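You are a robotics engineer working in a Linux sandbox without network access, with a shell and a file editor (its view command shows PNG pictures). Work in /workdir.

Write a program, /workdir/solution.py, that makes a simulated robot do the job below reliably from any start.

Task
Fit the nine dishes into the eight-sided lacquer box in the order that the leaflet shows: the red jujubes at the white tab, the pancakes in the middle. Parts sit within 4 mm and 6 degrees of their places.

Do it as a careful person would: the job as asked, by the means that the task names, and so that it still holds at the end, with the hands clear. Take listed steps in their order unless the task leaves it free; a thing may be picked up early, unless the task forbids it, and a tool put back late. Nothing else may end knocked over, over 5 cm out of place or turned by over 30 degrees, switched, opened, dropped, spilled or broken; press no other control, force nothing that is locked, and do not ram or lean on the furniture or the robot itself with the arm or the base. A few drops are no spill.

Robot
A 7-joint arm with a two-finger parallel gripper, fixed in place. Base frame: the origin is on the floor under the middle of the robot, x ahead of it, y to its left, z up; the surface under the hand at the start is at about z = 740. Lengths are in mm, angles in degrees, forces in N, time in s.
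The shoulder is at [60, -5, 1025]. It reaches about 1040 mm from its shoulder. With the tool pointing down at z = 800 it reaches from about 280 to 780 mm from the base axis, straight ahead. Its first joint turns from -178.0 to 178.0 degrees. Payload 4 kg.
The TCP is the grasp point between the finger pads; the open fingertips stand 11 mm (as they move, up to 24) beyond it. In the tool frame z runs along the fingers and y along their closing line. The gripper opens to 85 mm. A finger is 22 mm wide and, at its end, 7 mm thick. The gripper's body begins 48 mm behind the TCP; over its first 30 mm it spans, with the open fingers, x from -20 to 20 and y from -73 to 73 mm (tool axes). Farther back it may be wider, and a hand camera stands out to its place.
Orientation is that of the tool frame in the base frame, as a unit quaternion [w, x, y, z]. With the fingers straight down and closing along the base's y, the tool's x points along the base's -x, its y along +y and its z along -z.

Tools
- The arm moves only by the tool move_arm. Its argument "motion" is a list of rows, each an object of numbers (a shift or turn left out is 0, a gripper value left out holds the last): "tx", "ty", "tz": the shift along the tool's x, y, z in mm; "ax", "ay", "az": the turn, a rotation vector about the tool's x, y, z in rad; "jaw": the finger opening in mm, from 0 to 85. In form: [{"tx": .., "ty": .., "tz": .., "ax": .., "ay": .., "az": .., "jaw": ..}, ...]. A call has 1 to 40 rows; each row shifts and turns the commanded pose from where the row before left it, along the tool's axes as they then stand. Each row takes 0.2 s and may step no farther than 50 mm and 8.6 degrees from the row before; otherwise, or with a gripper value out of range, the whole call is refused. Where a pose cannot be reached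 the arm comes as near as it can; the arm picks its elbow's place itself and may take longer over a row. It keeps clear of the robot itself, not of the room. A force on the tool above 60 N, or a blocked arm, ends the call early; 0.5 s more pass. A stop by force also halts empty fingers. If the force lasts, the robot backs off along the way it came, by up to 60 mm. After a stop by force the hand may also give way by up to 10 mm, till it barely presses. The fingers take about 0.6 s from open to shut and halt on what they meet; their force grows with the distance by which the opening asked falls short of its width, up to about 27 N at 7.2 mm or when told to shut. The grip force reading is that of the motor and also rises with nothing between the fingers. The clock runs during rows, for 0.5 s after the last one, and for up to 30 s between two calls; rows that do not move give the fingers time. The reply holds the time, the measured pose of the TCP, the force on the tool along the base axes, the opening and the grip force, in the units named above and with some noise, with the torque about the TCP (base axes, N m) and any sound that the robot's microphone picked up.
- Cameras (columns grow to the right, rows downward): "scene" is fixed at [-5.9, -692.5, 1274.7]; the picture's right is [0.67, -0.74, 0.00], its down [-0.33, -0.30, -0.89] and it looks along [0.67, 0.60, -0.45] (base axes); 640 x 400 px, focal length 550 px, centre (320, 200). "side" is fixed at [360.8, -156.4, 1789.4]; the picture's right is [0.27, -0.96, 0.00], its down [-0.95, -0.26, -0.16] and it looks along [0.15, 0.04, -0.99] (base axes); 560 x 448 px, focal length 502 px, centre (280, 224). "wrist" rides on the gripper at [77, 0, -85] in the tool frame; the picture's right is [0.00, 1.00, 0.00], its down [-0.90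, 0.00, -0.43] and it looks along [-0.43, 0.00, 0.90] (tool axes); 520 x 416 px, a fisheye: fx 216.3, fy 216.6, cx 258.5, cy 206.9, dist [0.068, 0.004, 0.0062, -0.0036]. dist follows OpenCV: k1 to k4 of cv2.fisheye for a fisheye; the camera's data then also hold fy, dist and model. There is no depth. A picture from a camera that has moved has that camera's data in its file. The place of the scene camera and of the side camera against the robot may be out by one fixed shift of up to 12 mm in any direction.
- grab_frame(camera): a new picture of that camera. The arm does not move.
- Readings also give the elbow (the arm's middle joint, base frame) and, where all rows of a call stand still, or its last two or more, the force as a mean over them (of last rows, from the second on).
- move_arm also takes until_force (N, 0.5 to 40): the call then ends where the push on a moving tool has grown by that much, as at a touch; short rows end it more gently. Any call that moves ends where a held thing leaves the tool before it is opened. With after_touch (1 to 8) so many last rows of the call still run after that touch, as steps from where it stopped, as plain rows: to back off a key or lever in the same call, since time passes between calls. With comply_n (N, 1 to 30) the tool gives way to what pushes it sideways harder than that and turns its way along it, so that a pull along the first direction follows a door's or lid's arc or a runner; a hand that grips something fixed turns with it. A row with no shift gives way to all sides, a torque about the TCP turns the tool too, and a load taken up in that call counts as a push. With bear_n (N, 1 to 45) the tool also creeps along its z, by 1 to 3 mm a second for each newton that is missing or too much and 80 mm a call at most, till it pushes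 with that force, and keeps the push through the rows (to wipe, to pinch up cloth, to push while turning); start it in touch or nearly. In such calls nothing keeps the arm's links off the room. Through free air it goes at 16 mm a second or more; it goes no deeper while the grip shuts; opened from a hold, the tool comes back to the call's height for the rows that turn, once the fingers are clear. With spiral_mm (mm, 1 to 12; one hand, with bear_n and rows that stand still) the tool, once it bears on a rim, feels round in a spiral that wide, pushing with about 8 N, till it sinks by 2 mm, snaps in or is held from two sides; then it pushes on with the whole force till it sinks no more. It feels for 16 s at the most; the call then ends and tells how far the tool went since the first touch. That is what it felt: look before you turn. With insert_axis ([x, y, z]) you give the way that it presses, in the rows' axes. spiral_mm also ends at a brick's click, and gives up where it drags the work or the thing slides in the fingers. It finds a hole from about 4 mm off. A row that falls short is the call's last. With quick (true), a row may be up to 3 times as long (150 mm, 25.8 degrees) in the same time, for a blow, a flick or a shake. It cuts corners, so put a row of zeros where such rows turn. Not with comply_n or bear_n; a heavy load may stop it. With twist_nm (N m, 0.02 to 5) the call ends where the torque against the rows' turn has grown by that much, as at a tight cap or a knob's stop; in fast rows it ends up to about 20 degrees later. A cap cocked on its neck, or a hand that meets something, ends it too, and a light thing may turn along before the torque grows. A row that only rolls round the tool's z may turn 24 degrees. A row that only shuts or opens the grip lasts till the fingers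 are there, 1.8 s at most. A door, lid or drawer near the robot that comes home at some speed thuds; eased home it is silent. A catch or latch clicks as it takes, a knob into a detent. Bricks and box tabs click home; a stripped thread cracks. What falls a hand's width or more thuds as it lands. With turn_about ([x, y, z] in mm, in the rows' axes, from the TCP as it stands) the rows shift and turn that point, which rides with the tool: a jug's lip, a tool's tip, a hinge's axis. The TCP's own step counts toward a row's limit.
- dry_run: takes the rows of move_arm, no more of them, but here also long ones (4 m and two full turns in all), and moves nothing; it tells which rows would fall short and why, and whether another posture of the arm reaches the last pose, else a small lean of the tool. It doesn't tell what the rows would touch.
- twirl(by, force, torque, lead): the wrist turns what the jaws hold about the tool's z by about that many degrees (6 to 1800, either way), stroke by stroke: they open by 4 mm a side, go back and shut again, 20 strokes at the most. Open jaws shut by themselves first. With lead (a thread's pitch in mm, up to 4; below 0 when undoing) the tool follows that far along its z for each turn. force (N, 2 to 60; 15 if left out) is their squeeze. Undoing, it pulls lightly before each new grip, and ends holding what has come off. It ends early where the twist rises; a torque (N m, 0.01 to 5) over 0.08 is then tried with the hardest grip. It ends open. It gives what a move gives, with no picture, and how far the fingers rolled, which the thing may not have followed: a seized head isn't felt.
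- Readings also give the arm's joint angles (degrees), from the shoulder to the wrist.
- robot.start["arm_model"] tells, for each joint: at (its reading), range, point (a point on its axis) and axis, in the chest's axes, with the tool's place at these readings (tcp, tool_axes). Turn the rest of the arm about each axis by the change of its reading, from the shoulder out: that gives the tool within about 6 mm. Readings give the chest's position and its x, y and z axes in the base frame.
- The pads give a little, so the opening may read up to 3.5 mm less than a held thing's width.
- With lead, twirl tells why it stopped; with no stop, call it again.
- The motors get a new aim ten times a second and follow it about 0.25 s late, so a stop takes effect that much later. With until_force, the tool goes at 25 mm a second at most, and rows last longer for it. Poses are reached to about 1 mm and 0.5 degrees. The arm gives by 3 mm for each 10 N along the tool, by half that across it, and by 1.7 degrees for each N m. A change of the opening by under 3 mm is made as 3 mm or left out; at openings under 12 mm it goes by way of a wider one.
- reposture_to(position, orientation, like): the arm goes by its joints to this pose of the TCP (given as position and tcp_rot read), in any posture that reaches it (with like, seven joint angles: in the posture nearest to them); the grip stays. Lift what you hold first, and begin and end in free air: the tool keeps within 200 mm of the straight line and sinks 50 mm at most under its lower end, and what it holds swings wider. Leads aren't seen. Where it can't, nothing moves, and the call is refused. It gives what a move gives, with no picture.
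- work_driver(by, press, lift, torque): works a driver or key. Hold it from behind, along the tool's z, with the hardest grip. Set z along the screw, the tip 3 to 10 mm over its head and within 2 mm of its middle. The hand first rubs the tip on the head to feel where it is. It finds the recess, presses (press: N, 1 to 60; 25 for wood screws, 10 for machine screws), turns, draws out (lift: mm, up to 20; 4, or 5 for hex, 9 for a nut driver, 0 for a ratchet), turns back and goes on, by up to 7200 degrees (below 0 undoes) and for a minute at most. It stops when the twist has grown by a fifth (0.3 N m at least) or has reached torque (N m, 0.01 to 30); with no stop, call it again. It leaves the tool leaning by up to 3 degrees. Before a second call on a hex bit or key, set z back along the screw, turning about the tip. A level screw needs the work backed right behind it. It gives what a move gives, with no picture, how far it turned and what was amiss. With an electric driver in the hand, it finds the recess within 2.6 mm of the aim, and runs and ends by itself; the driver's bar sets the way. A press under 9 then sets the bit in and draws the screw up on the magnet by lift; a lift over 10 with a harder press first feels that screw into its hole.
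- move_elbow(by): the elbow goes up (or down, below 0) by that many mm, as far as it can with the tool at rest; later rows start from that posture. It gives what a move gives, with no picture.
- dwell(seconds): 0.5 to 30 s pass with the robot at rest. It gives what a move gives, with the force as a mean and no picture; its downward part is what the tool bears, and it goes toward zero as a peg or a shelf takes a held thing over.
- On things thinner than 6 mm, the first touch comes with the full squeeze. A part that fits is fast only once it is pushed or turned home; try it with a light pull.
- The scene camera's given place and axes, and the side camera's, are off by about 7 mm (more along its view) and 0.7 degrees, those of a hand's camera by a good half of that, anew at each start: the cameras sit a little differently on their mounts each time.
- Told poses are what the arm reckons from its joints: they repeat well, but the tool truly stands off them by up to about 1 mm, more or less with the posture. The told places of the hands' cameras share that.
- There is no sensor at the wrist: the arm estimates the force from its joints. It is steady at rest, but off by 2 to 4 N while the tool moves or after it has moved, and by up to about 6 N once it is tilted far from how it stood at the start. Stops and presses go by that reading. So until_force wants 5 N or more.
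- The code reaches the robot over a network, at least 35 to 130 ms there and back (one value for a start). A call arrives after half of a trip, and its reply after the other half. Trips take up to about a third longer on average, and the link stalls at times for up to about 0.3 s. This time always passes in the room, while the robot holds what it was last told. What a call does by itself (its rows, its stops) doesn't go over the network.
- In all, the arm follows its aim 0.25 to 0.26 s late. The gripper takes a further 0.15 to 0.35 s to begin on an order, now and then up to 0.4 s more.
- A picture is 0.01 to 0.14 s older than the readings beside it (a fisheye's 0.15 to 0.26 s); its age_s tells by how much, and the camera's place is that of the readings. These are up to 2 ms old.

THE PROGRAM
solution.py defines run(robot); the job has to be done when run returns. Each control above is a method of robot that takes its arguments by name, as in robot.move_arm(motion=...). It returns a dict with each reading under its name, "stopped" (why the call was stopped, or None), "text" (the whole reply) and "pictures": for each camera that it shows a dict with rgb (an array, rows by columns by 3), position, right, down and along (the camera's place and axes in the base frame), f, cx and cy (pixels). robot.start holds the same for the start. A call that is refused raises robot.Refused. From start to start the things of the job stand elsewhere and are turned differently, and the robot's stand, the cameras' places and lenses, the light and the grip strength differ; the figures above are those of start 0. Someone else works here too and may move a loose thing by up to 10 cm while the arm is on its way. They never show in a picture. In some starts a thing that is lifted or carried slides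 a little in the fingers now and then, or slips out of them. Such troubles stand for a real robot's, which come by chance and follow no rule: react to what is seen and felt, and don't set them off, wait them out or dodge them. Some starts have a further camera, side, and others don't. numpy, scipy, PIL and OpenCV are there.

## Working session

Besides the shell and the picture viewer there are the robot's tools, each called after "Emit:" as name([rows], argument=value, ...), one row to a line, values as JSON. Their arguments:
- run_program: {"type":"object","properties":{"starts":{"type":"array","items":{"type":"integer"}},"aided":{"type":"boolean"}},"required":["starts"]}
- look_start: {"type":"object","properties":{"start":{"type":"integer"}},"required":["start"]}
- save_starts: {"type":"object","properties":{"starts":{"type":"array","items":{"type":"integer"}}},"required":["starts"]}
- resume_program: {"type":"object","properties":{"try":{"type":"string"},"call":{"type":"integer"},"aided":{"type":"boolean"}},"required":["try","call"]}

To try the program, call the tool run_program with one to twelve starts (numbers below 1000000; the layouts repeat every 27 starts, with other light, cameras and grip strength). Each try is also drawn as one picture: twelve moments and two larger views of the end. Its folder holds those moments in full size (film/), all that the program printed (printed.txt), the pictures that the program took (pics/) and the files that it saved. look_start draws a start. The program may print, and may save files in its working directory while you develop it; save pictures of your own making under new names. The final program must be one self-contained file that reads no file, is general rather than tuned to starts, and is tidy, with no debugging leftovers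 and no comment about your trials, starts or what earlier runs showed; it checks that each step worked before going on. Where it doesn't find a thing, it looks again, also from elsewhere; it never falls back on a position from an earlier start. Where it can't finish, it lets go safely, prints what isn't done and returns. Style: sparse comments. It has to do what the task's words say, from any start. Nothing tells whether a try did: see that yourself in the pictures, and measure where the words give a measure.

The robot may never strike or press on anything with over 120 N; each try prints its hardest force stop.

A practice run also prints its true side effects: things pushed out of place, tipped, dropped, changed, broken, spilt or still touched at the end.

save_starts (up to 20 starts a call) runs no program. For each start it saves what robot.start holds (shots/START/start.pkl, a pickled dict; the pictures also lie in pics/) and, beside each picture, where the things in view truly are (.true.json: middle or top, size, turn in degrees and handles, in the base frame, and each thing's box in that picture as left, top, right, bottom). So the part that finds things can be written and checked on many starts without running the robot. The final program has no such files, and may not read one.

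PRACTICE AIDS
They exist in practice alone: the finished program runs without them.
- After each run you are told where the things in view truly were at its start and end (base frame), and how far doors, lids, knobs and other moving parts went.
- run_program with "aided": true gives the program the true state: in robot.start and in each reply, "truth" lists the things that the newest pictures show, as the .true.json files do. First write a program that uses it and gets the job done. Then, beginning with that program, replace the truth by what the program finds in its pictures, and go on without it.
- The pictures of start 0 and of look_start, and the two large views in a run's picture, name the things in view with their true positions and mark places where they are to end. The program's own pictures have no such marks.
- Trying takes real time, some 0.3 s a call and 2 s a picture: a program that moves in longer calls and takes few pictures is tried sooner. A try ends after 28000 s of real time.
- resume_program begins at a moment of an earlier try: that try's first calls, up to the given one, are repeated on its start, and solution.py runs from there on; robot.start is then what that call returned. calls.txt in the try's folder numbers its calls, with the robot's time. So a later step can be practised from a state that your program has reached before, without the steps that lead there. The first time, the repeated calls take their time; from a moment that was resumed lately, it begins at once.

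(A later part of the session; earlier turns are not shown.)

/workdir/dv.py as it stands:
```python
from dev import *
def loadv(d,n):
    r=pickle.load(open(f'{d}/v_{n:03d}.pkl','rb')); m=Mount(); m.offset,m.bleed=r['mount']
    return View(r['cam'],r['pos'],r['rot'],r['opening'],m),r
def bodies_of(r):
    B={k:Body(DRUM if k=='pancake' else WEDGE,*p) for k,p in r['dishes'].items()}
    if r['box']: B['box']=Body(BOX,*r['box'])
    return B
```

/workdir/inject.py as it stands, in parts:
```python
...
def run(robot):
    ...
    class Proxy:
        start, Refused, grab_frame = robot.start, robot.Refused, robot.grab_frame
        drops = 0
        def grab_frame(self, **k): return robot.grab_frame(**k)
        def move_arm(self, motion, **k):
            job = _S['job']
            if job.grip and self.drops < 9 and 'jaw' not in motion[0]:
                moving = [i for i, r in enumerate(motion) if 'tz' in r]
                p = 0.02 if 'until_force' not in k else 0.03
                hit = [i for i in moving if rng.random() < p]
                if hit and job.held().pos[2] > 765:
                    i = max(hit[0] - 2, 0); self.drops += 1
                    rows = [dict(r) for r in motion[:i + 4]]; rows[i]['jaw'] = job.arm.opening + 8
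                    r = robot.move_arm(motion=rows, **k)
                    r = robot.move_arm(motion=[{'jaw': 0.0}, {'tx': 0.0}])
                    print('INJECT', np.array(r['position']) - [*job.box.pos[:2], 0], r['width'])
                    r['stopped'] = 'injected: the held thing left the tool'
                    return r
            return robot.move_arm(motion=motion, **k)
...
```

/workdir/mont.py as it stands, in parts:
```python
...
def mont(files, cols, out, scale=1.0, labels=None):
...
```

Emit:
run_program(starts=[1,4,9,15,19,23], aided=true)

```text
start 1: the program ran to its end; ended at 663 s after 461 calls; force stops 0; side effects: none; picture: runs/019_start1/film.png
truly, at the start (base frame, mm): eight-sided lacquer box middle [626.0, 118.0, 753.0], turned -89.0 degrees; jujube dish middle [660.0, -66.0, 760.0], turned -167.0 degrees; chestnut dish middle [668.0, 297.0, 760.0], turned -125.0 degrees; sesame sweet dish middle [532.0, 297.0, 760.0], turned -10.0 degrees; pine nut dish middle [501.0, -76.0, 760.0], turned 73.0 degrees; ginkgo nut dish middle [685.0, 429.0, 760.0], turned 6.0 degrees; persimmon dish middle [511.0, -245.0, 760.0], turned -97.0 degrees; walnut dish middle [677.0, -264.0, 760.0], turned -101.0 degrees; rice puff dish middle [532.0, 413.0, 760.0], turned 80.0 degrees; pancake dish middle [586.0, -156.0, 767.0], turned -77.0 degrees; grey feast tray middle [586.0, -156.0, 746.0], turned -87.0 degrees
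truly, at the end (base frame, mm): eight-sided lacquer box middle [626.0, 118.0, 753.0], turned -89.0 degrees; jujube dish middle [575.0, 117.0, 768.0], turned -89.0 degrees; chestnut dish middle [593.0, 76.0, 768.0], turned -44.0 degrees; sesame sweet dish middle [635.0, 60.0, 768.0], turned 1.0 degrees; pine nut dish middle [676.0, 76.0, 768.0], turned 46.0 degrees; ginkgo nut dish middle [694.0, 119.0, 768.0], turned 91.0 degrees; persimmon dish middle [676.0, 160.0, 768.0], turned 136.0 degrees; walnut dish middle [634.0, 177.0, 768.0], turned -179.0 degrees; rice puff dish middle [591.0, 159.0, 768.0], turned -134.0 degrees; pancake dish middle [635.0, 118.0, 775.0], turned -44.0 degrees; platter leaflet middle [874.0, 80.0, 873.0], turned -89.0 degrees; cream feast tray middle [600.0, 355.0, 746.0], turned -90.0 degrees; grey feast tray middle [586.0, -156.0, 746.0], turned -87.0 degrees
 -0.3  0.1] 1.0 tilt 0.0
     col [4.0, 1.08, 0.1]
LIES jujube True
INSPECT 9
   mv t660 [568.3 168.8 920.   18.4   0.1   0.2] err[ 0.2 -0.1  0.   0.   0.  -0.1] F[ 1.5 -0.3 -1.1] w85.1 j[-17  78  -8]  
All nine dishes are in the box.
   mv t661 [580.3 107.1 916.   11.6   0.   -0. ] err[-0.6  0.1  0.   0.1  0.1 -0.2] F[2.3 0.5 0.3] w85.1 j[-15  80  -8]  
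   look 136
   mv t662 [579.7 107.2 917.   11.7   0.1  -0.2] err[ 0.3  0.   0.1 -0.  -0.1 -0. ] F[3.1 1.2 1. ] w85.1 j[-15  80  -7]  
RESULT OK [1.2 0.  0. ] [0.1 0.3 0.9 1.2 1.  1.2 1.  0.6 1. ]
END 662.5 136
                                                                                                                                                                                                                                                                                                                                                                                                                                                                                                                                                                                                                                                                                                                                                                                                                                                                                                                                                                                                                                                                                                                                                                                                                                                                                                                                                                                                                                                                                                                                                                                                                                                                                                                                                                                                                                                                                                                                                                                                           .

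start 4: the program ran to its end; ended at 489 s after 320 calls; force stops 0; side effects: none; picture: runs/019_start4/film.png
truly, at the start (base frame, mm): eight-sided lacquer box middle [518.0, -441.0, 753.0], turned -143.0 degrees; jujube dish middle [390.0, -604.0, 760.0], turned 155.0 degrees; chestnut dish middle [682.0, -333.0, 760.0], turned -170.0 degrees; sesame sweet dish middle [586.0, -237.0, 760.0], turned -55.0 degrees; pine nut dish middle [258.0, -512.0, 760.0], turned 35.0 degrees; ginkgo nut dish middle [768.0, -280.0, 760.0], turned -38.0 degrees; persimmon dish middle [161.0, -652.0, 760.0], turned -135.0 degrees; walnut dish middle [329.0, -709.0, 760.0], turned -127.0 degrees; rice puff dish middle [668.0, -155.0, 760.0], turned 35.0 degrees; pancake dish middle [275.0, -628.0, 767.0], turned -115.0 degrees; cream feast tray middle [675.0, -244.0, 746.0], turned -135.0 degrees
truly, at the end (base frame, mm): eight-sided lacquer box middle [518.0, -441.0, 753.0], turned -143.0 degrees; jujube dish middle [488.0, -400.0, 768.0], turned -143.0 degrees; chestnut dish middle [465.0, -440.0, 768.0], turned -98.0 degrees; sesame sweet dish middle [477.0, -483.0, 768.0], turned -54.0 degrees; pine nut dish middle [515.0, -505.0, 768.0], turned -8.0 degrees; ginkgo nut dish middle [559.0, -494.0, 768.0], turned 37.0 degrees; persimmon dish middle [582.0, -455.0, 768.0], turned 82.0 degrees; walnut dish middle [571.0, -412.0, 768.0], turned 127.0 degrees; rice puff dish middle [531.0, -389.0, 768.0], turned 172.0 degrees; pancake dish middle [523.0, -447.0, 775.0], turned -98.0 degrees; platter leaflet middle [693.0, -608.0, 873.0], turned -135.0 degrees; cream feast tray middle [675.0, -244.0, 746.0], turned -135.0 degrees; grey feast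 tray middle [275.0, -628.0, 746.0], turned -125.0 degrees
1 tilt 0.0
     col [4.04, 1.09, 0.1]
LIES jujube True
INSPECT 9
   mv t486 [ 527.8 -363.9  920.   -37.7   -0.1   -0.2] err[-0.2  0.2  0.7 -0.   0.   0. ] F[ 0.4 -2.1 -2.1] w85.2 j[ 0 64  0]  
All nine dishes are in the box.
   mv t488 [ 483.3 -409.2  916.   -44.     0.    -0. ] err[ 0.4  0.3  0.3 -0.1  0.   0.1] F[ 1.8 -1.  -1.2] w85.2 j[ 2 65  1]  
   look 93
   mv t489 [ 483.7 -408.9  917.3  -44.2    0.     0.1] err[-0.5  0.  -0.4  0.   0.   0. ] F[ 1.7 -1.   0.6] w85.2 j[ 2 65  1]  
RESULT OK [1.3 1.  0. ] [0.7 1.  1.3 0.9 0.8 1.  1.1 0.  0.4]
END 489.1 93
                                                                                                                                                                                                                                                                                                                                                                                                                                                                                                                                                                                                                                                                                                                                                                                                                                                                                                                                                                                                                                                                                                                                                                                                                                                                                                                                                                                                                                                                                                                                                                                                                                                                                                                                                                                                                                              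                                                                                                                                                             .

start 9: the program ran to its end; ended at 838 s after 544 calls; force stops 0; side effects: none; picture: runs/019_start9/film.png
truly, at the start (base frame, mm): eight-sided lacquer box middle [596.0, 73.0, 753.0], turned -90.0 degrees; jujube dish middle [656.0, -120.0, 760.0], turned -169.0 degrees; chestnut dish middle [668.0, 247.0, 760.0], turned -125.0 degrees; sesame sweet dish middle [532.0, 247.0, 760.0], turned -10.0 degrees; pine nut dish middle [496.0, -123.0, 760.0], turned 71.0 degrees; ginkgo nut dish middle [701.0, 363.0, 760.0], turned -94.0 degrees; persimmon dish middle [500.0, -293.0, 760.0], turned -99.0 degrees; walnut dish middle [674.0, -316.0, 760.0], turned -131.0 degrees; rice puff dish middle [532.0, 363.0, 760.0], turned 80.0 degrees; pancake dish middle [578.0, -207.0, 767.0], turned -79.0 degrees; cream feast tray middle [600.0, 305.0, 746.0], turned -90.0 degrees
truly, at the end (base frame, mm): eight-sided lacquer box middle [597.0, 71.0, 753.0], turned -90.0 degrees; jujube dish middle [546.0, 71.0, 768.0], turned -91.0 degrees; chestnut dish middle [564.0, 29.0, 768.0], turned -45.0 degrees; sesame sweet dish middle [605.0, 12.0, 768.0], turned -1.0 degrees; pine nut dish middle [647.0, 29.0, 768.0], turned 45.0 degrees; ginkgo nut dish middle [664.0, 69.0, 768.0], turned 90.0 degrees; persimmon dish middle [648.0, 111.0, 768.0], turned 135.0 degrees; walnut dish middle [607.0, 130.0, 768.0], turned 180.0 degrees; rice puff dish middle [563.0, 112.0, 768.0], turned -136.0 degrees; pancake dish middle [606.0, 71.0, 775.0], turned -46.0 degrees; cream feast tray middle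 [600.0, 305.0, 746.0], turned -90.0 degrees; grey feast tray middle [578.0, -207.0, 746.0], turned -89.0 degrees; platter leaflet middle [869.0, 1.0, 873.0], turned -90.0 degrees
6 0.1 0.3] 0.2 tilt 0.0
     col [5.04, 0.25, 1.14]
LIES chestnut True
INSPECT 9
   mv t835 [542.8 127.  920.   14.8   0.1  -0.1] err[ 0.2 -0.5 -0.4 -0.   0.   0. ] F[ 0.6 -2.1  1. ] w85.1 j[36 88 19]  
All nine dishes are in the box.
   mv t836 [551.8  64.1 916.    7.4   0.   -0. ] err[-0.4  0.4 -0.1  0.1  0.   0. ] F[-0.7 -0.5  0.3] w85.1 j[37 89 20]  
   look 173
   mv t838 [551.4  64.5 916.9   7.6   0.   -0. ] err[ 0.1  0.   0.4 -0.   0.   0. ] F[ 0.9 -1.4 -0.7] w85.1 j[37 89 20]  
RESULT OK [2.1 1.  0. ] [0.  0.8 0.  0.4 2.  2.1 2.  0.8 1. ]
END 837.5 173
                                                                                                                                                                                                                                                                                                                                                                                                                                                                                                                                                                                                                                                                                                                                                                                                                                                                                                                                                                                                                                                                                                                                                                                                                                                                                                                                                                                                                                                                                                                                                                                                                                                                                                                     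                                                                                                                                                                                                                                                                                      .

start 15: the program ran to its end; ended at 615 s after 419 calls; force stops 0; side effects: none; picture: runs/019_start15/film.png
truly, at the start (base frame, mm): eight-sided lacquer box middle [539.0, -383.0, 753.0], turned -133.0 degrees; jujube dish middle [450.0, -569.0, 760.0], turned 142.0 degrees; chestnut dish middle [718.0, -298.0, 760.0], turned -170.0 degrees; sesame sweet dish middle [622.0, -201.0, 760.0], turned -55.0 degrees; pine nut dish middle [342.0, -450.0, 760.0], turned 22.0 degrees; ginkgo nut dish middle [821.0, -240.0, 760.0], turned 166.0 degrees; persimmon dish middle [216.0, -564.0, 760.0], turned -148.0 degrees; walnut dish middle [313.0, -690.0, 760.0], turned 50.0 degrees; rice puff dish middle [704.0, -119.0, 760.0], turned 35.0 degrees; pancake dish middle [333.0, -567.0, 767.0], turned -128.0 degrees; cream feast tray middle [711.0, -208.0, 746.0], turned -135.0 degrees
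truly, at the end (base frame, mm): eight-sided lacquer box middle [539.0, -383.0, 753.0], turned -134.0 degrees; jujube dish middle [503.0, -347.0, 768.0], turned -135.0 degrees; chestnut dish middle [486.0, -388.0, 768.0], turned -89.0 degrees; sesame sweet dish middle [503.0, -430.0, 768.0], turned -45.0 degrees; pine nut dish middle [544.0, -447.0, 768.0], turned 1.0 degrees; ginkgo nut dish middle [586.0, -430.0, 768.0], turned 45.0 degrees; persimmon dish middle [603.0, -389.0, 768.0], turned 91.0 degrees; walnut dish middle [587.0, -347.0, 768.0], turned 136.0 degrees; rice puff dish middle [543.0, -330.0, 768.0], turned -179.0 degrees; pancake dish middle [545.0, -389.0, 775.0], turned -90.0 degrees; cream feast tray middle [711.0, -208.0, 746.0], turned -135.0 degrees; platter leaflet middle [704.0, -587.0, 873.0], turned -138.0 degrees; grey feast tray middle [333.0, -567.0, 746.0], turned -138.0 degrees
t 0.0
     col [5.35, 0.06, 0.21]
LIES pine nut True
INSPECT 9
   mv t612 [ 542.2 -303.2  920.   -32.    -0.3   -0. ] err[-0.4  0.  -0.1  0.   0.   0. ] F[ 1.3  1.9 -1.4] w85.1 j[ 6 71  3]  
All nine dishes are in the box.
   mv t614 [ 501.2 -354.2  916.   -38.8    0.    -0. ] err[ 0.1 -0.2 -0.3  0.1 -0.1  0. ] F[ 1.8 -0.2 -1.8] w85.1 j[ 7 72  4]  
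   look 125
   mv t615 [ 501.3 -354.4  916.7  -38.7   -0.1    0. ] err[ 0.1 -0.2  0.   0.   0.   0. ] F[ 1.5 -0.2 -2.1] w85.1 j[ 7 72  4]  
RESULT OK [1.9 1.  0. ] [0.9 1.6 1.3 1.9 1.3 1.7 1.5 0.8 0.5]
END 615.0 125
                                                                                                                                                                                                                                                                                                                                                                                                                                                                                                                                                                                                                                                                                                                                                                                                                                                                                                                                                                                                                                                                                                                                                                                                                                                                                                                                                                                                                                                                                                                                                                                                                                                                                                                                                                                                                                                                                                                                                                                                           .

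start 19: the program ran to its end; ended at 436 s after 286 calls; force stops 0; side effects: none; picture: runs/019_start19/film.png
truly, at the start (base frame, mm): eight-sided lacquer box middle [602.0, 10.0, 753.0], turned -89.0 degrees; jujube dish middle [674.0, -186.0, 760.0], turned -168.0 degrees; chestnut dish middle [668.0, 197.0, 760.0], turned -125.0 degrees; sesame sweet dish middle [532.0, 197.0, 760.0], turned -10.0 degrees; pine nut dish middle [514.0, -192.0, 760.0], turned 72.0 degrees; ginkgo nut dish middle [689.0, 338.0, 760.0], turned -70.0 degrees; persimmon dish middle [520.0, -362.0, 760.0], turned -98.0 degrees; walnut dish middle [672.0, -368.0, 760.0], turned -20.0 degrees; rice puff dish middle [532.0, 313.0, 760.0], turned 80.0 degrees; pancake dish middle [597.0, -274.0, 767.0], turned -78.0 degrees; grey feast tray middle [597.0, -274.0, 746.0], turned -88.0 degrees
truly, at the end (base frame, mm): eight-sided lacquer box middle [603.0, 10.0, 753.0], turned -89.0 degrees; jujube dish middle [552.0, 10.0, 768.0], turned -89.0 degrees; chestnut dish middle [571.0, -33.0, 768.0], turned -44.0 degrees; sesame sweet dish middle [612.0, -49.0, 768.0], turned 1.0 degrees; pine nut dish middle [652.0, -31.0, 768.0], turned 46.0 degrees; ginkgo nut dish middle [669.0, 11.0, 768.0], turned 93.0 degrees; persimmon dish middle [650.0, 51.0, 768.0], turned 140.0 degrees; walnut dish middle [672.0, -368.0, 760.0], turned -20.0 degrees; rice puff dish middle [532.0, 313.0, 760.0], turned 80.0 degrees; pancake dish middle [597.0, -274.0, 767.0], turned -78.0 degrees; cream feast tray middle [600.0, 255.0, 746.0], turned -90.0 degrees; platter leaflet middle [860.0, -28.0, 873.0], turned -91.0 degrees; grey feast tray middle [597.0, -274.0,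 746.0], turned -88.0 degrees
677, in straighten
    self.note(self.robot.reposture_to(position=pos.tolist(), orientation=[w, x, y, z],
              ^^^^^^^^^^^^^^^^^^^^^^^
AttributeError: 'Proxy' object has no attribute 'reposture_to'

   mv t434 [555.4   8.6 916.    1.    0.   -0. ] err[-0.  -0.8 -0.5 -0.1  0.1  0. ] F[-1.2  0.7  0.8] w85.3 j[-27  87 -14]  
   look 94
   mv t436 [555.4   7.8 916.5   0.9   0.1   0. ] err[ 0.1  0.2  0.  -0.   0.  -0.1] F[0.  1.5 0.5] w85.3 j[-27  87 -14]  
RESULT FAIL [441.6 159.    0. ] [  0.9   1.2   0.2   1.4   1.    2.5 441.6 264.5 284.6]
END 435.5 94
                                                                                                                                                                                                                                                                                                                                                                                                                                                                                                                                                                                                                                                                                                                                                                                                                                                                                                                                                                                                                                                                                                                                                                                                                                                                                                                                                                                                                                                                                                                                                                                                                                                                                                                                                                                                                                                                           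                                                                                                                                .

start 23: the program ran to its end; ended at 541 s after 376 calls; force stops 0; side effects: none; picture: runs/019_start23/film.png
truly, at the start (base frame, mm): eight-sided lacquer box middle [421.0, -495.0, 753.0], turned -136.0 degrees; jujube dish middle [325.0, -668.0, 760.0], turned 155.0 degrees; chestnut dish middle [612.0, -404.0, 760.0], turned -170.0 degrees; sesame sweet dish middle [516.0, -307.0, 760.0], turned -55.0 degrees; pine nut dish middle [194.0, -577.0, 760.0], turned 35.0 degrees; ginkgo nut dish middle [694.0, -322.0, 760.0], turned -115.0 degrees; persimmon dish middle [97.0, -716.0, 760.0], turned -135.0 degrees; walnut dish middle [240.0, -794.0, 760.0], turned -133.0 degrees; rice puff dish middle [598.0, -225.0, 760.0], turned 35.0 degrees; pancake dish middle [211.0, -692.0, 767.0], turned -115.0 degrees; cream feast tray middle [605.0, -315.0, 746.0], turned -135.0 degrees
truly, at the end (base frame, mm): eight-sided lacquer box middle [421.0, -495.0, 753.0], turned -137.0 degrees; jujube dish middle [386.0, -459.0, 768.0], turned -138.0 degrees; chestnut dish middle [368.0, -499.0, 768.0], turned -93.0 degrees; sesame sweet dish middle [384.0, -540.0, 768.0], turned -47.0 degrees; pine nut dish middle [424.0, -560.0, 768.0], turned -2.0 degrees; ginkgo nut dish middle [467.0, -544.0, 768.0], turned 43.0 degrees; persimmon dish middle [485.0, -504.0, 768.0], turned 88.0 degrees; walnut dish middle [471.0, -462.0, 768.0], turned 132.0 degrees; rice puff dish middle [431.0, -442.0, 768.0], turned 177.0 degrees; pancake dish middle [427.0, -500.0, 775.0], turned -92.0 degrees; cream feast tray middle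 [605.0, -315.0, 746.0], turned -135.0 degrees; platter leaflet middle [622.0, -678.0, 873.0], turned -135.0 degrees; grey feast tray middle [211.0, -692.0, 746.0], turned -125.0 degrees
l [4.21, 0.06, 0.01]
LIES sesame sweet True
INSPECT 9
   mv t539 [ 446.3 -419.6  920.   -47.5    0.2    0.4] err[-0.4 -0.5  0.  -0.   0.   0. ] F[-1.7  1.  -2.2] w85.0 j[-29  68 -14]  
All nine dishes are in the box.
   mv t540 [ 394.6 -457.3  916.   -53.8    0.    -0. ] err[ 0.2  0.4 -0.6 -0.  -0.1 -0.1] F[-0.2  2.1  0.7] w85.0 j[-27  70 -13]  
   look 111
   mv t541 [ 394.8 -456.9  916.4  -53.8   -0.1   -0.1] err[ 0.2  0.   0.1  0.1 -0.1  0.2] F[-0.6  1.5  0.4] w85.0 j[-27  70 -13]  
RESULT OK [2.5 1.  0. ] [1.3 0.5 1.3 0.4 0.3 1.2 2.  2.5 1. ]
END 541.3 111
                                                                                                                                                                                                                                                                                                                                                                                                                                                                                                                                                                                                                                                                                                                                                                                                                                                                                                                                                                                                                                                                                                                                                                                                                                                                                                                                                                                                                                                                                                                                                                                                                                                                                                              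                                                                                                                                                                                                                                                                                             .
```

```bash
cd /workdir; sed -i 's/start, Refused, grab_frame = robot.start, robot.Refused, robot.grab_frame/start, Refused = robot.start, robot.Refused\n        def reposture_to(self, **k): return robot.reposture_to(**k)/' inject.py; for d in runs/019_*; do echo "== $d"; grep -E "^(TOPPLED|FALLEN|SPOT|INSPECT|SIGHT .* False|LIES .* False|HOLD .* False|BOX False|[a-z ]+:|Stopped)" $d/printed.txt | grep -v "slipped out" | sed -E 's/ +/ /g; s/\.[0-9]([] ,])/\1/g' | cut -c1-110; done
```

```text
== runs/019_start1
FALLEN jujube 14 10 s 0.81 [653 -63 759] y-160 t1 true ([653, -63, 760], -160, 0)
jujube: the grip missed
FALLEN jujube 20 7 s 0.68 [592 -58 758] y-158 t2 true ([593, -58, 760], -159, 0)
FALLEN jujube 27 8 s 0.66 [521 17 756] y-108 t1 true ([521, 17, 756], -108, 0)
FALLEN jujube 34 8 s 0.72 [522 20 757] y-108 t0 true ([522, 21, 756], -108, 0)
FALLEN sesame sweet 51 13 s 0.89 [455 158 756] y-8 t1 true ([455, 159, 756], -8, 0)
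FALLEN sesame sweet 59 8 s 0.72 [635 64. 768] y1 t9 true ([636, 61, 768], 2, 0)
SPOT [397 375 744. ] y7 t0.0
FALLEN ginkgo nut 80 7 s 0.88 [534 325 760] y34 t1 true ([534, 325, 760], 34, 0)
FALLEN ginkgo nut 87 10 s 0.88 [573 319 760] y44 t2 true ([574, 319, 760], 44, 0)
FALLEN ginkgo nut 95 7 s 0.77 [692 116 767] y93 t8 true ([691, 119, 768], 93, 0)
FALLEN persimmon 107 8 s 0.89 [420 2 762] y-127 t17 true ([420, 2, 762], -128, 15)
SPOT [390 108 744. ] y-128 t0.0
INSPECT 9
== runs/019_start15
FALLEN chestnut 21 8 s 0.89 [ 686 -307 763] y-114 t10 true ([687, -308, 764], -113, 11)
FALLEN sesame sweet 34 9 s 0.81 [ 506 -430 769] y-44 t1 true ([507, -430, 768], -44, 0)
FALLEN pine nut 47 15 s 0.74 [ 543 -447 768] y0 t15 true ([547, -446, 768], 0, 0)
SPOT [604. -25 744. ] y165 t0.0
FALLEN ginkgo nut 63 8 s 0.85 [ 616 -204 760] y100 t1 true ([617, -205, 760], 100, 0)
FALLEN ginkgo nut 71 8 s 0.78 [ 589 -430 770] y46 t15 true ([589, -431, 775], 46, 16)
SIGHT persimmon False [ 216 -564 744] y-147 t0.4
FALLEN walnut 94 7 s 0.89 [ 255 -609 760] y61 t1 true ([256, -611, 760], 60, 0)
FALLEN walnut 102 8 s 0.80 [ 582 -346 766] y140 t6 true ([581, -347, 768], 140, 0)
INSPECT 9
== runs/019_start19
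FALLEN jujube 14 9 s 0.84 [ 664. -155 765] y-155 t10 true ([663, -155, 765], -155, 10)
FALLEN sesame sweet 31 8 s 0.90 [451 52. 756] y-6 t1 true ([450, 52, 756], -6, 0)
FALLEN ginkgo nut 49 11 s 0.79 [662 34 770] y153 t16 true ([661, 35, 773], 152, 15)
ginkgo nut: the fingers did not get round it
FALLEN ginkgo nut 55 8 s 0.81 [661 35. 773] y153 t13 true ([661, 35, 773], 152, 15)
FALLEN ginkgo nut 63 8 s 0.82 [667 11 764] y91 t0 true ([666, 11, 768], 91, 0)
FALLEN ginkgo nut 71 8 s 0.77 [669. 9 765] y93 t6 true ([666, 11, 768], 93, 0)
FALLEN persimmon 81 7 s 0.71 [649 51 767. ] y141 t3 true ([647, 52, 768], 140, 0)
HOLD persimmon False [ 0. 0. 36] 0 at [650 51 786] y141 t3.5
persimmon: it sat badly in the fingers
FALLEN persimmon 88 8 s 0.68 [654. 52 767. ] y139 t9 true ([650, 51, 768], 140, 0)
 try: _run(robot)
== runs/019_start23
FALLEN chestnut 19 8 s 0.75 [ 413 -522 762] y-96 t2 true ([413, -522, 768], -96, 0)
FALLEN sesame sweet 33 9 s 0.77 [ 385 -541 767] y-47 t5 true ([386, -539, 768], -47, 0)
FALLEN pine nut 47 14 s 0.78 [ 426 -555 766. ] y2 t2 true ([428, -554, 768], 2, 0)
FALLEN ginkgo nut 60 8 s 0.71 [ 463 -541 767] y44 t7 true ([464, -538, 768], 43, 0)
SPOT [ 62 -545 744. ] y-133 t0.0
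FALLEN rice puff 85 8 s 0.95 [ 537 -260. 759] y43 t0 true ([537, -259, 760], 43, 0)
FALLEN rice puff 93 8 s 0.78 [ 428 -445 767] y178 t2 true ([429, -445, 768], 178, 0)
INSPECT 9
== runs/019_start4
FALLEN jujube 14 7 s 0.80 [ 379 -571 760] y148 t1 true ([380, -571, 760], 148, 0)
sesame sweet: the grip missed
SIGHT sesame sweet False [ 585 -236 744. ] y-54 t0.0
FALLEN sesame sweet 40 7 s 0.73 [ 478 -480 767] y-53 t7 true ([478, -482, 768], -53, 0)
FALLEN pine nut 49 7 s 0.91 [ 273 -514 760] y32 t0 true ([273, -514, 760], 32, 0)
SPOT [544 -78 744. ] y-36 t0.0
SPOT [ 267 -367 744. ] y-126 t0.0
INSPECT 9
== runs/019_start9
FALLEN jujube 15 9 s 0.66 [578 78 762] y-96 t2 true ([578, 78, 768], -96, 0)
FALLEN jujube 23 8 s 0.72 [562 65 761] y-89 t3 true ([562, 67, 768], -89, 0)
FALLEN jujube 31 7 s 0.67 [553 75 763] y-99 t1 true ([553, 75, 768], -99, 0)
FALLEN sesame sweet 48 9 s 0.87 [430 171 755] y-27 t2 true ([430, 171, 756], -27, 0)
FALLEN persimmon 71 8 s 0.72 [640 109 767] y136 t1 true ([640, 110, 768], 136, 0)
SPOT [384 204 744. ] y133 t0.0
FALLEN persimmon 78 7 s 0.86 [530 167 763] y156 t18 true ([531, 167, 764], 157, 18)
persimmon: the fingers did not get round it
FALLEN persimmon 84 10 s 0.79 [530 166 764. ] y156 t17 true ([531, 167, 764], 157, 18)
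persimmon: the fingers did not get round it
FALLEN persimmon 90 7 s 0.80 [530 166 763] y156 t17 true ([531, 167, 764], 157, 18)
persimmon: the fingers did not get round it
FALLEN persimmon 96 8 s 0.82 [530 166 763] y156 t17 true ([531, 167, 764], 157, 18)
persimmon: the fingers did not get round it
FALLEN persimmon 102 8 s 0.80 [530 166 763] y156 t18 true ([531, 167, 764], 157, 18)
persimmon: the fingers did not get round it
FALLEN persimmon 108 8 s 0.82 [530 166 764] y156 t17 true ([531, 167, 764], 157, 18)
persimmon: the fingers did not get round it
FALLEN persimmon 114 7 s 0.81 [530 166 764] y156 t17 true ([531, 167, 764], 157, 18)
persimmon: the fingers did not get round it
FALLEN persimmon 120 8 s 0.82 [530 166 763] y156 t17 true ([531, 167, 764], 157, 18)
SPOT [382 224 744. ] y154 t0.0
FALLEN persimmon 127 8 s 0.71 [516 166 762] y-111 t21 true ([517, 166, 763], -113, 22)
SPOT [384 204 744. ] y-112 t0.0
FALLEN persimmon 134 8 s 0.85 [412 182 756] y-126 t1 true ([412, 183, 756], -126, 0)
FALLEN persimmon 142 8 s 0.76 [646 111. 769. ] y135 t1 true ([646, 111, 768], 135, 0)
FALLEN walnut 152 8 s 0.74 [607 132 773] y-180 t18 true ([606, 131, 774], -180, 16)
INSPECT 9
```

```bash
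cd /workdir; grep -B5 "persimmon: the fingers" runs/019_start9/printed.txt | grep -E "mv|SIGHT" | cut -c1-170; grep -B8 "ginkgo nut: the fingers" runs/019_start19/printed.txt | grep -E "mv|SIGHT" | cut -c1-170; python3 - <<'E'
from dv import *
ims=[]
for d,k in (('runs/019_start9',82),('runs/019_start9',83),('runs/019_start19',54)):
    v,r=loadv(d,k); ims.append(np.ascontiguousarray(v.rgb[...,::-1].astype(np.uint8)))
mont(ims,3,'v/m.png',0.9)
E
```

```text
SIGHT persimmon True [530.  170.9 748.6] y156.6 t17.8
   mv t406 [539.3 151.2 809.4 -22.1  17.9  12.4] err[ 0.4  0.1 -0.5 -0.2  0.3 -0.1] F[ 0.2 -1.2 -1.3] w64.7 j[25 84 -1]  
   mv t408 [533.3 159.7 783.4 -22.1  17.9  12.4] err[ 2.5 -3.   9.5 -0.4 -0.3 -0.1] F[0.6 0.1 1.9] w64.7 j[24 85 -1] feel stopped in row 6: the force on the tool changed 
   mv t409 [541.7 148.2 818.9 -22.4  17.6  12.4] err[-0.4 -0.7  0.5  0.1  0.1 -0. ] F[ 1.9 -0.1 -0.4] w64.7 j[25 84 -2]  
SIGHT persimmon True [530.9 171.8 749.2] y156.6 t17.8
   mv t433 [535.7 154.4 811.3 157.4  14.3   6.9] err[-0.1 -0.1  0.2 -0.  -0.2 -0.1] F[ 0.5 -1.1 -0.3] w61.9 j[-16  90 150]  
   mv t435 [532.4 161.3 784.4 157.4  14.3   6.9] err[ 0.8 -2.3  7.9  0.1  0.1 -0. ] F[ 0.4 -1.   1.2] w61.9 j[-17  91 150] feel stopped in row 6: the force on the tool ch
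   mv t436 [536.5 152.1 819.2 157.5  14.4   6.9] err[-0.1 -0.2 -0.1 -0.1  0.2 -0.1] F[ 0.3 -0.8 -1.8] w61.9 j[-17  89 150]  
SIGHT persimmon True [529.8 171.5 749. ] y156.6 t18.3
   mv t460 [532.5 153.7 811.2 -23.1  14.6   3. ] err[ 0.5 -0.5 -0.2  0.1 -0.2 -0.2] F[ 0.5 -1.5  0.3] w61.9 j[27 96  0]  
   mv t462 [531.1 160.7 784.2 -23.1  14.6   3. ] err[ 0.7 -1.7  8.4 -0.  -0.2  0.4] F[-1.1 -0.4 -0.4] w61.9 j[26 96  1] feel stopped in row 6: the force on the tool chang
   mv t463 [533.2 152.  819.7 -23.1  14.4   3.4] err[-0.7 -0.2 -0.3  0.   0.1 -0.2] F[-0.6 -1.4 -0.9] w61.9 j[27 96 -1]  
SIGHT persimmon True [532.6 171.7 748.8] y156.1 t18.9
   mv t486 [537.  150.9 809.7 157.6  18.9   8.1] err[ 0.2 -0.2  0.3  0.3  0.2 -0. ] F[ 0.5 -0.7  1.1] w64.7 j[-17  89 156]  
   mv t488 [533.2 159.9 783.5 157.6  18.9   8.1] err[ 1.3 -3.4 10.6  0.2 -0.5  0.1] F[ 0.7 -1.1  1.8] w64.7 j[-17  90 156] feel stopped in row 6: the force on the tool ch
   mv t490 [538.4 147.5 820.3 157.7  18.4   8.1] err[ 0.2  0.2 -0.  -0.4  0.3 -0.2] F[ 0.8 -0.7  0.2] w64.7 j[-18  89 155]  
SIGHT persimmon True [530.  171.6 749.3] y156.6 t18.2
   mv t518 [528.8 154.  811.6 156.1  14.3  -2.5] err[ 0.6  0.2  0.7  0.   0.1 -0.2] F[ 0.8 -1.6 -0.9] w61.9 j[-18 102 148]  
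   mv t520 [530.  160.9 784.5 156.1  14.3  -2.5] err[-0.6 -1.4  8.4  0.   0.1  0.4] F[ 0.6 -0.4  1.3] w61.9 j[-18 102 147] feel stopped in row 6: the force on the tool ch
   mv t521 [528.2 152.6 820.  156.2  14.3  -2.1] err[ 0.1 -1.1  0.2 -0.   0.1 -0.1] F[ 1.3 -2.1  0. ] w61.9 j[-19 101 147]  
SIGHT persimmon True [529.8 171.5 748.8] y156.6 t18.3
   mv t550 [542.4 150.2 808.1 158.5  20.2  17.3] err[ 0.3  0.2  0.5 -0.2  0.  -0.3] F[ 0.4 -0.4  0.1] w68.9 j[-20  77 154]  
   mv t552 [534.2 159.7 783.1 158.5  20.2  17.3] err[ 3.4 -3.7 10.1 -0.1 -0.1 -0.4] F[ 0.3 -1.4  0.6] w68.9 j[-20  79 154] feel stopped in row 6: the force on the tool ch
   mv t554 [545.8 146.5 818.2 158.3  20.   16.9] err[ 0.6 -0.4 -0.2 -0.1  0.1  0.4] F[ 1.3 -1.4 -1. ] w68.9 j[-20  76 154]  
SIGHT persimmon True [530.2 171.5 749.2] y156.6 t18.5
   mv t578 [532.6 153.6 811.4 -23.2  14.7   2.7] err[-0.  -0.6  0.2 -0.4 -0.1 -0.4] F[-0.2 -2.9  0.5] w61.9 j[24 97 -1]  
   mv t580 [531.3 160.7 784.4 -23.2  14.7   2.7] err[ 0.1 -1.5  8.3  0.  -0.1  0.1] F[-0.5  0.2  0.1] w61.9 j[24 97  0] feel stopped in row 6: the force on the tool chang
   mv t581 [532.7 152.1 819.7 -23.1  14.7   2.9] err[ 1.1 -0.3 -0.2 -0.   0.1 -0. ] F[ 1.9 -1.6 -0.9] w61.9 j[25 96 -1]  
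SIGHT ginkgo nut True [668.4  37.1 755.1] y154.8 t18.4
   mv t252 [657.3  27.7 817.8 -23.3  11.3  -5.1] err[ 0.2 -0.2  0.   0.  -0.2  0.4] F[ 1.3  0.4 -0.4] w62.3 j[-24  76 -28]  
   mv t254 [659.8  33.2 790.4 -23.3  11.3  -5.1] err[-0.8 -2.3 14.8 -0.1  0.2  0.2] F[-0.4  1.   0.8] w62.3 j[-24  76 -28] feel stopped in row 5: the force on the tool ch
   mv t255 [656.5  25.4 832.5 -23.5  11.5  -5. ] err[-0.8 -0.6 -0.4  0.1 -0.  -0.1] F[-0.3  1.9 -0.2] w62.3 j[-24  76 -27]  
```

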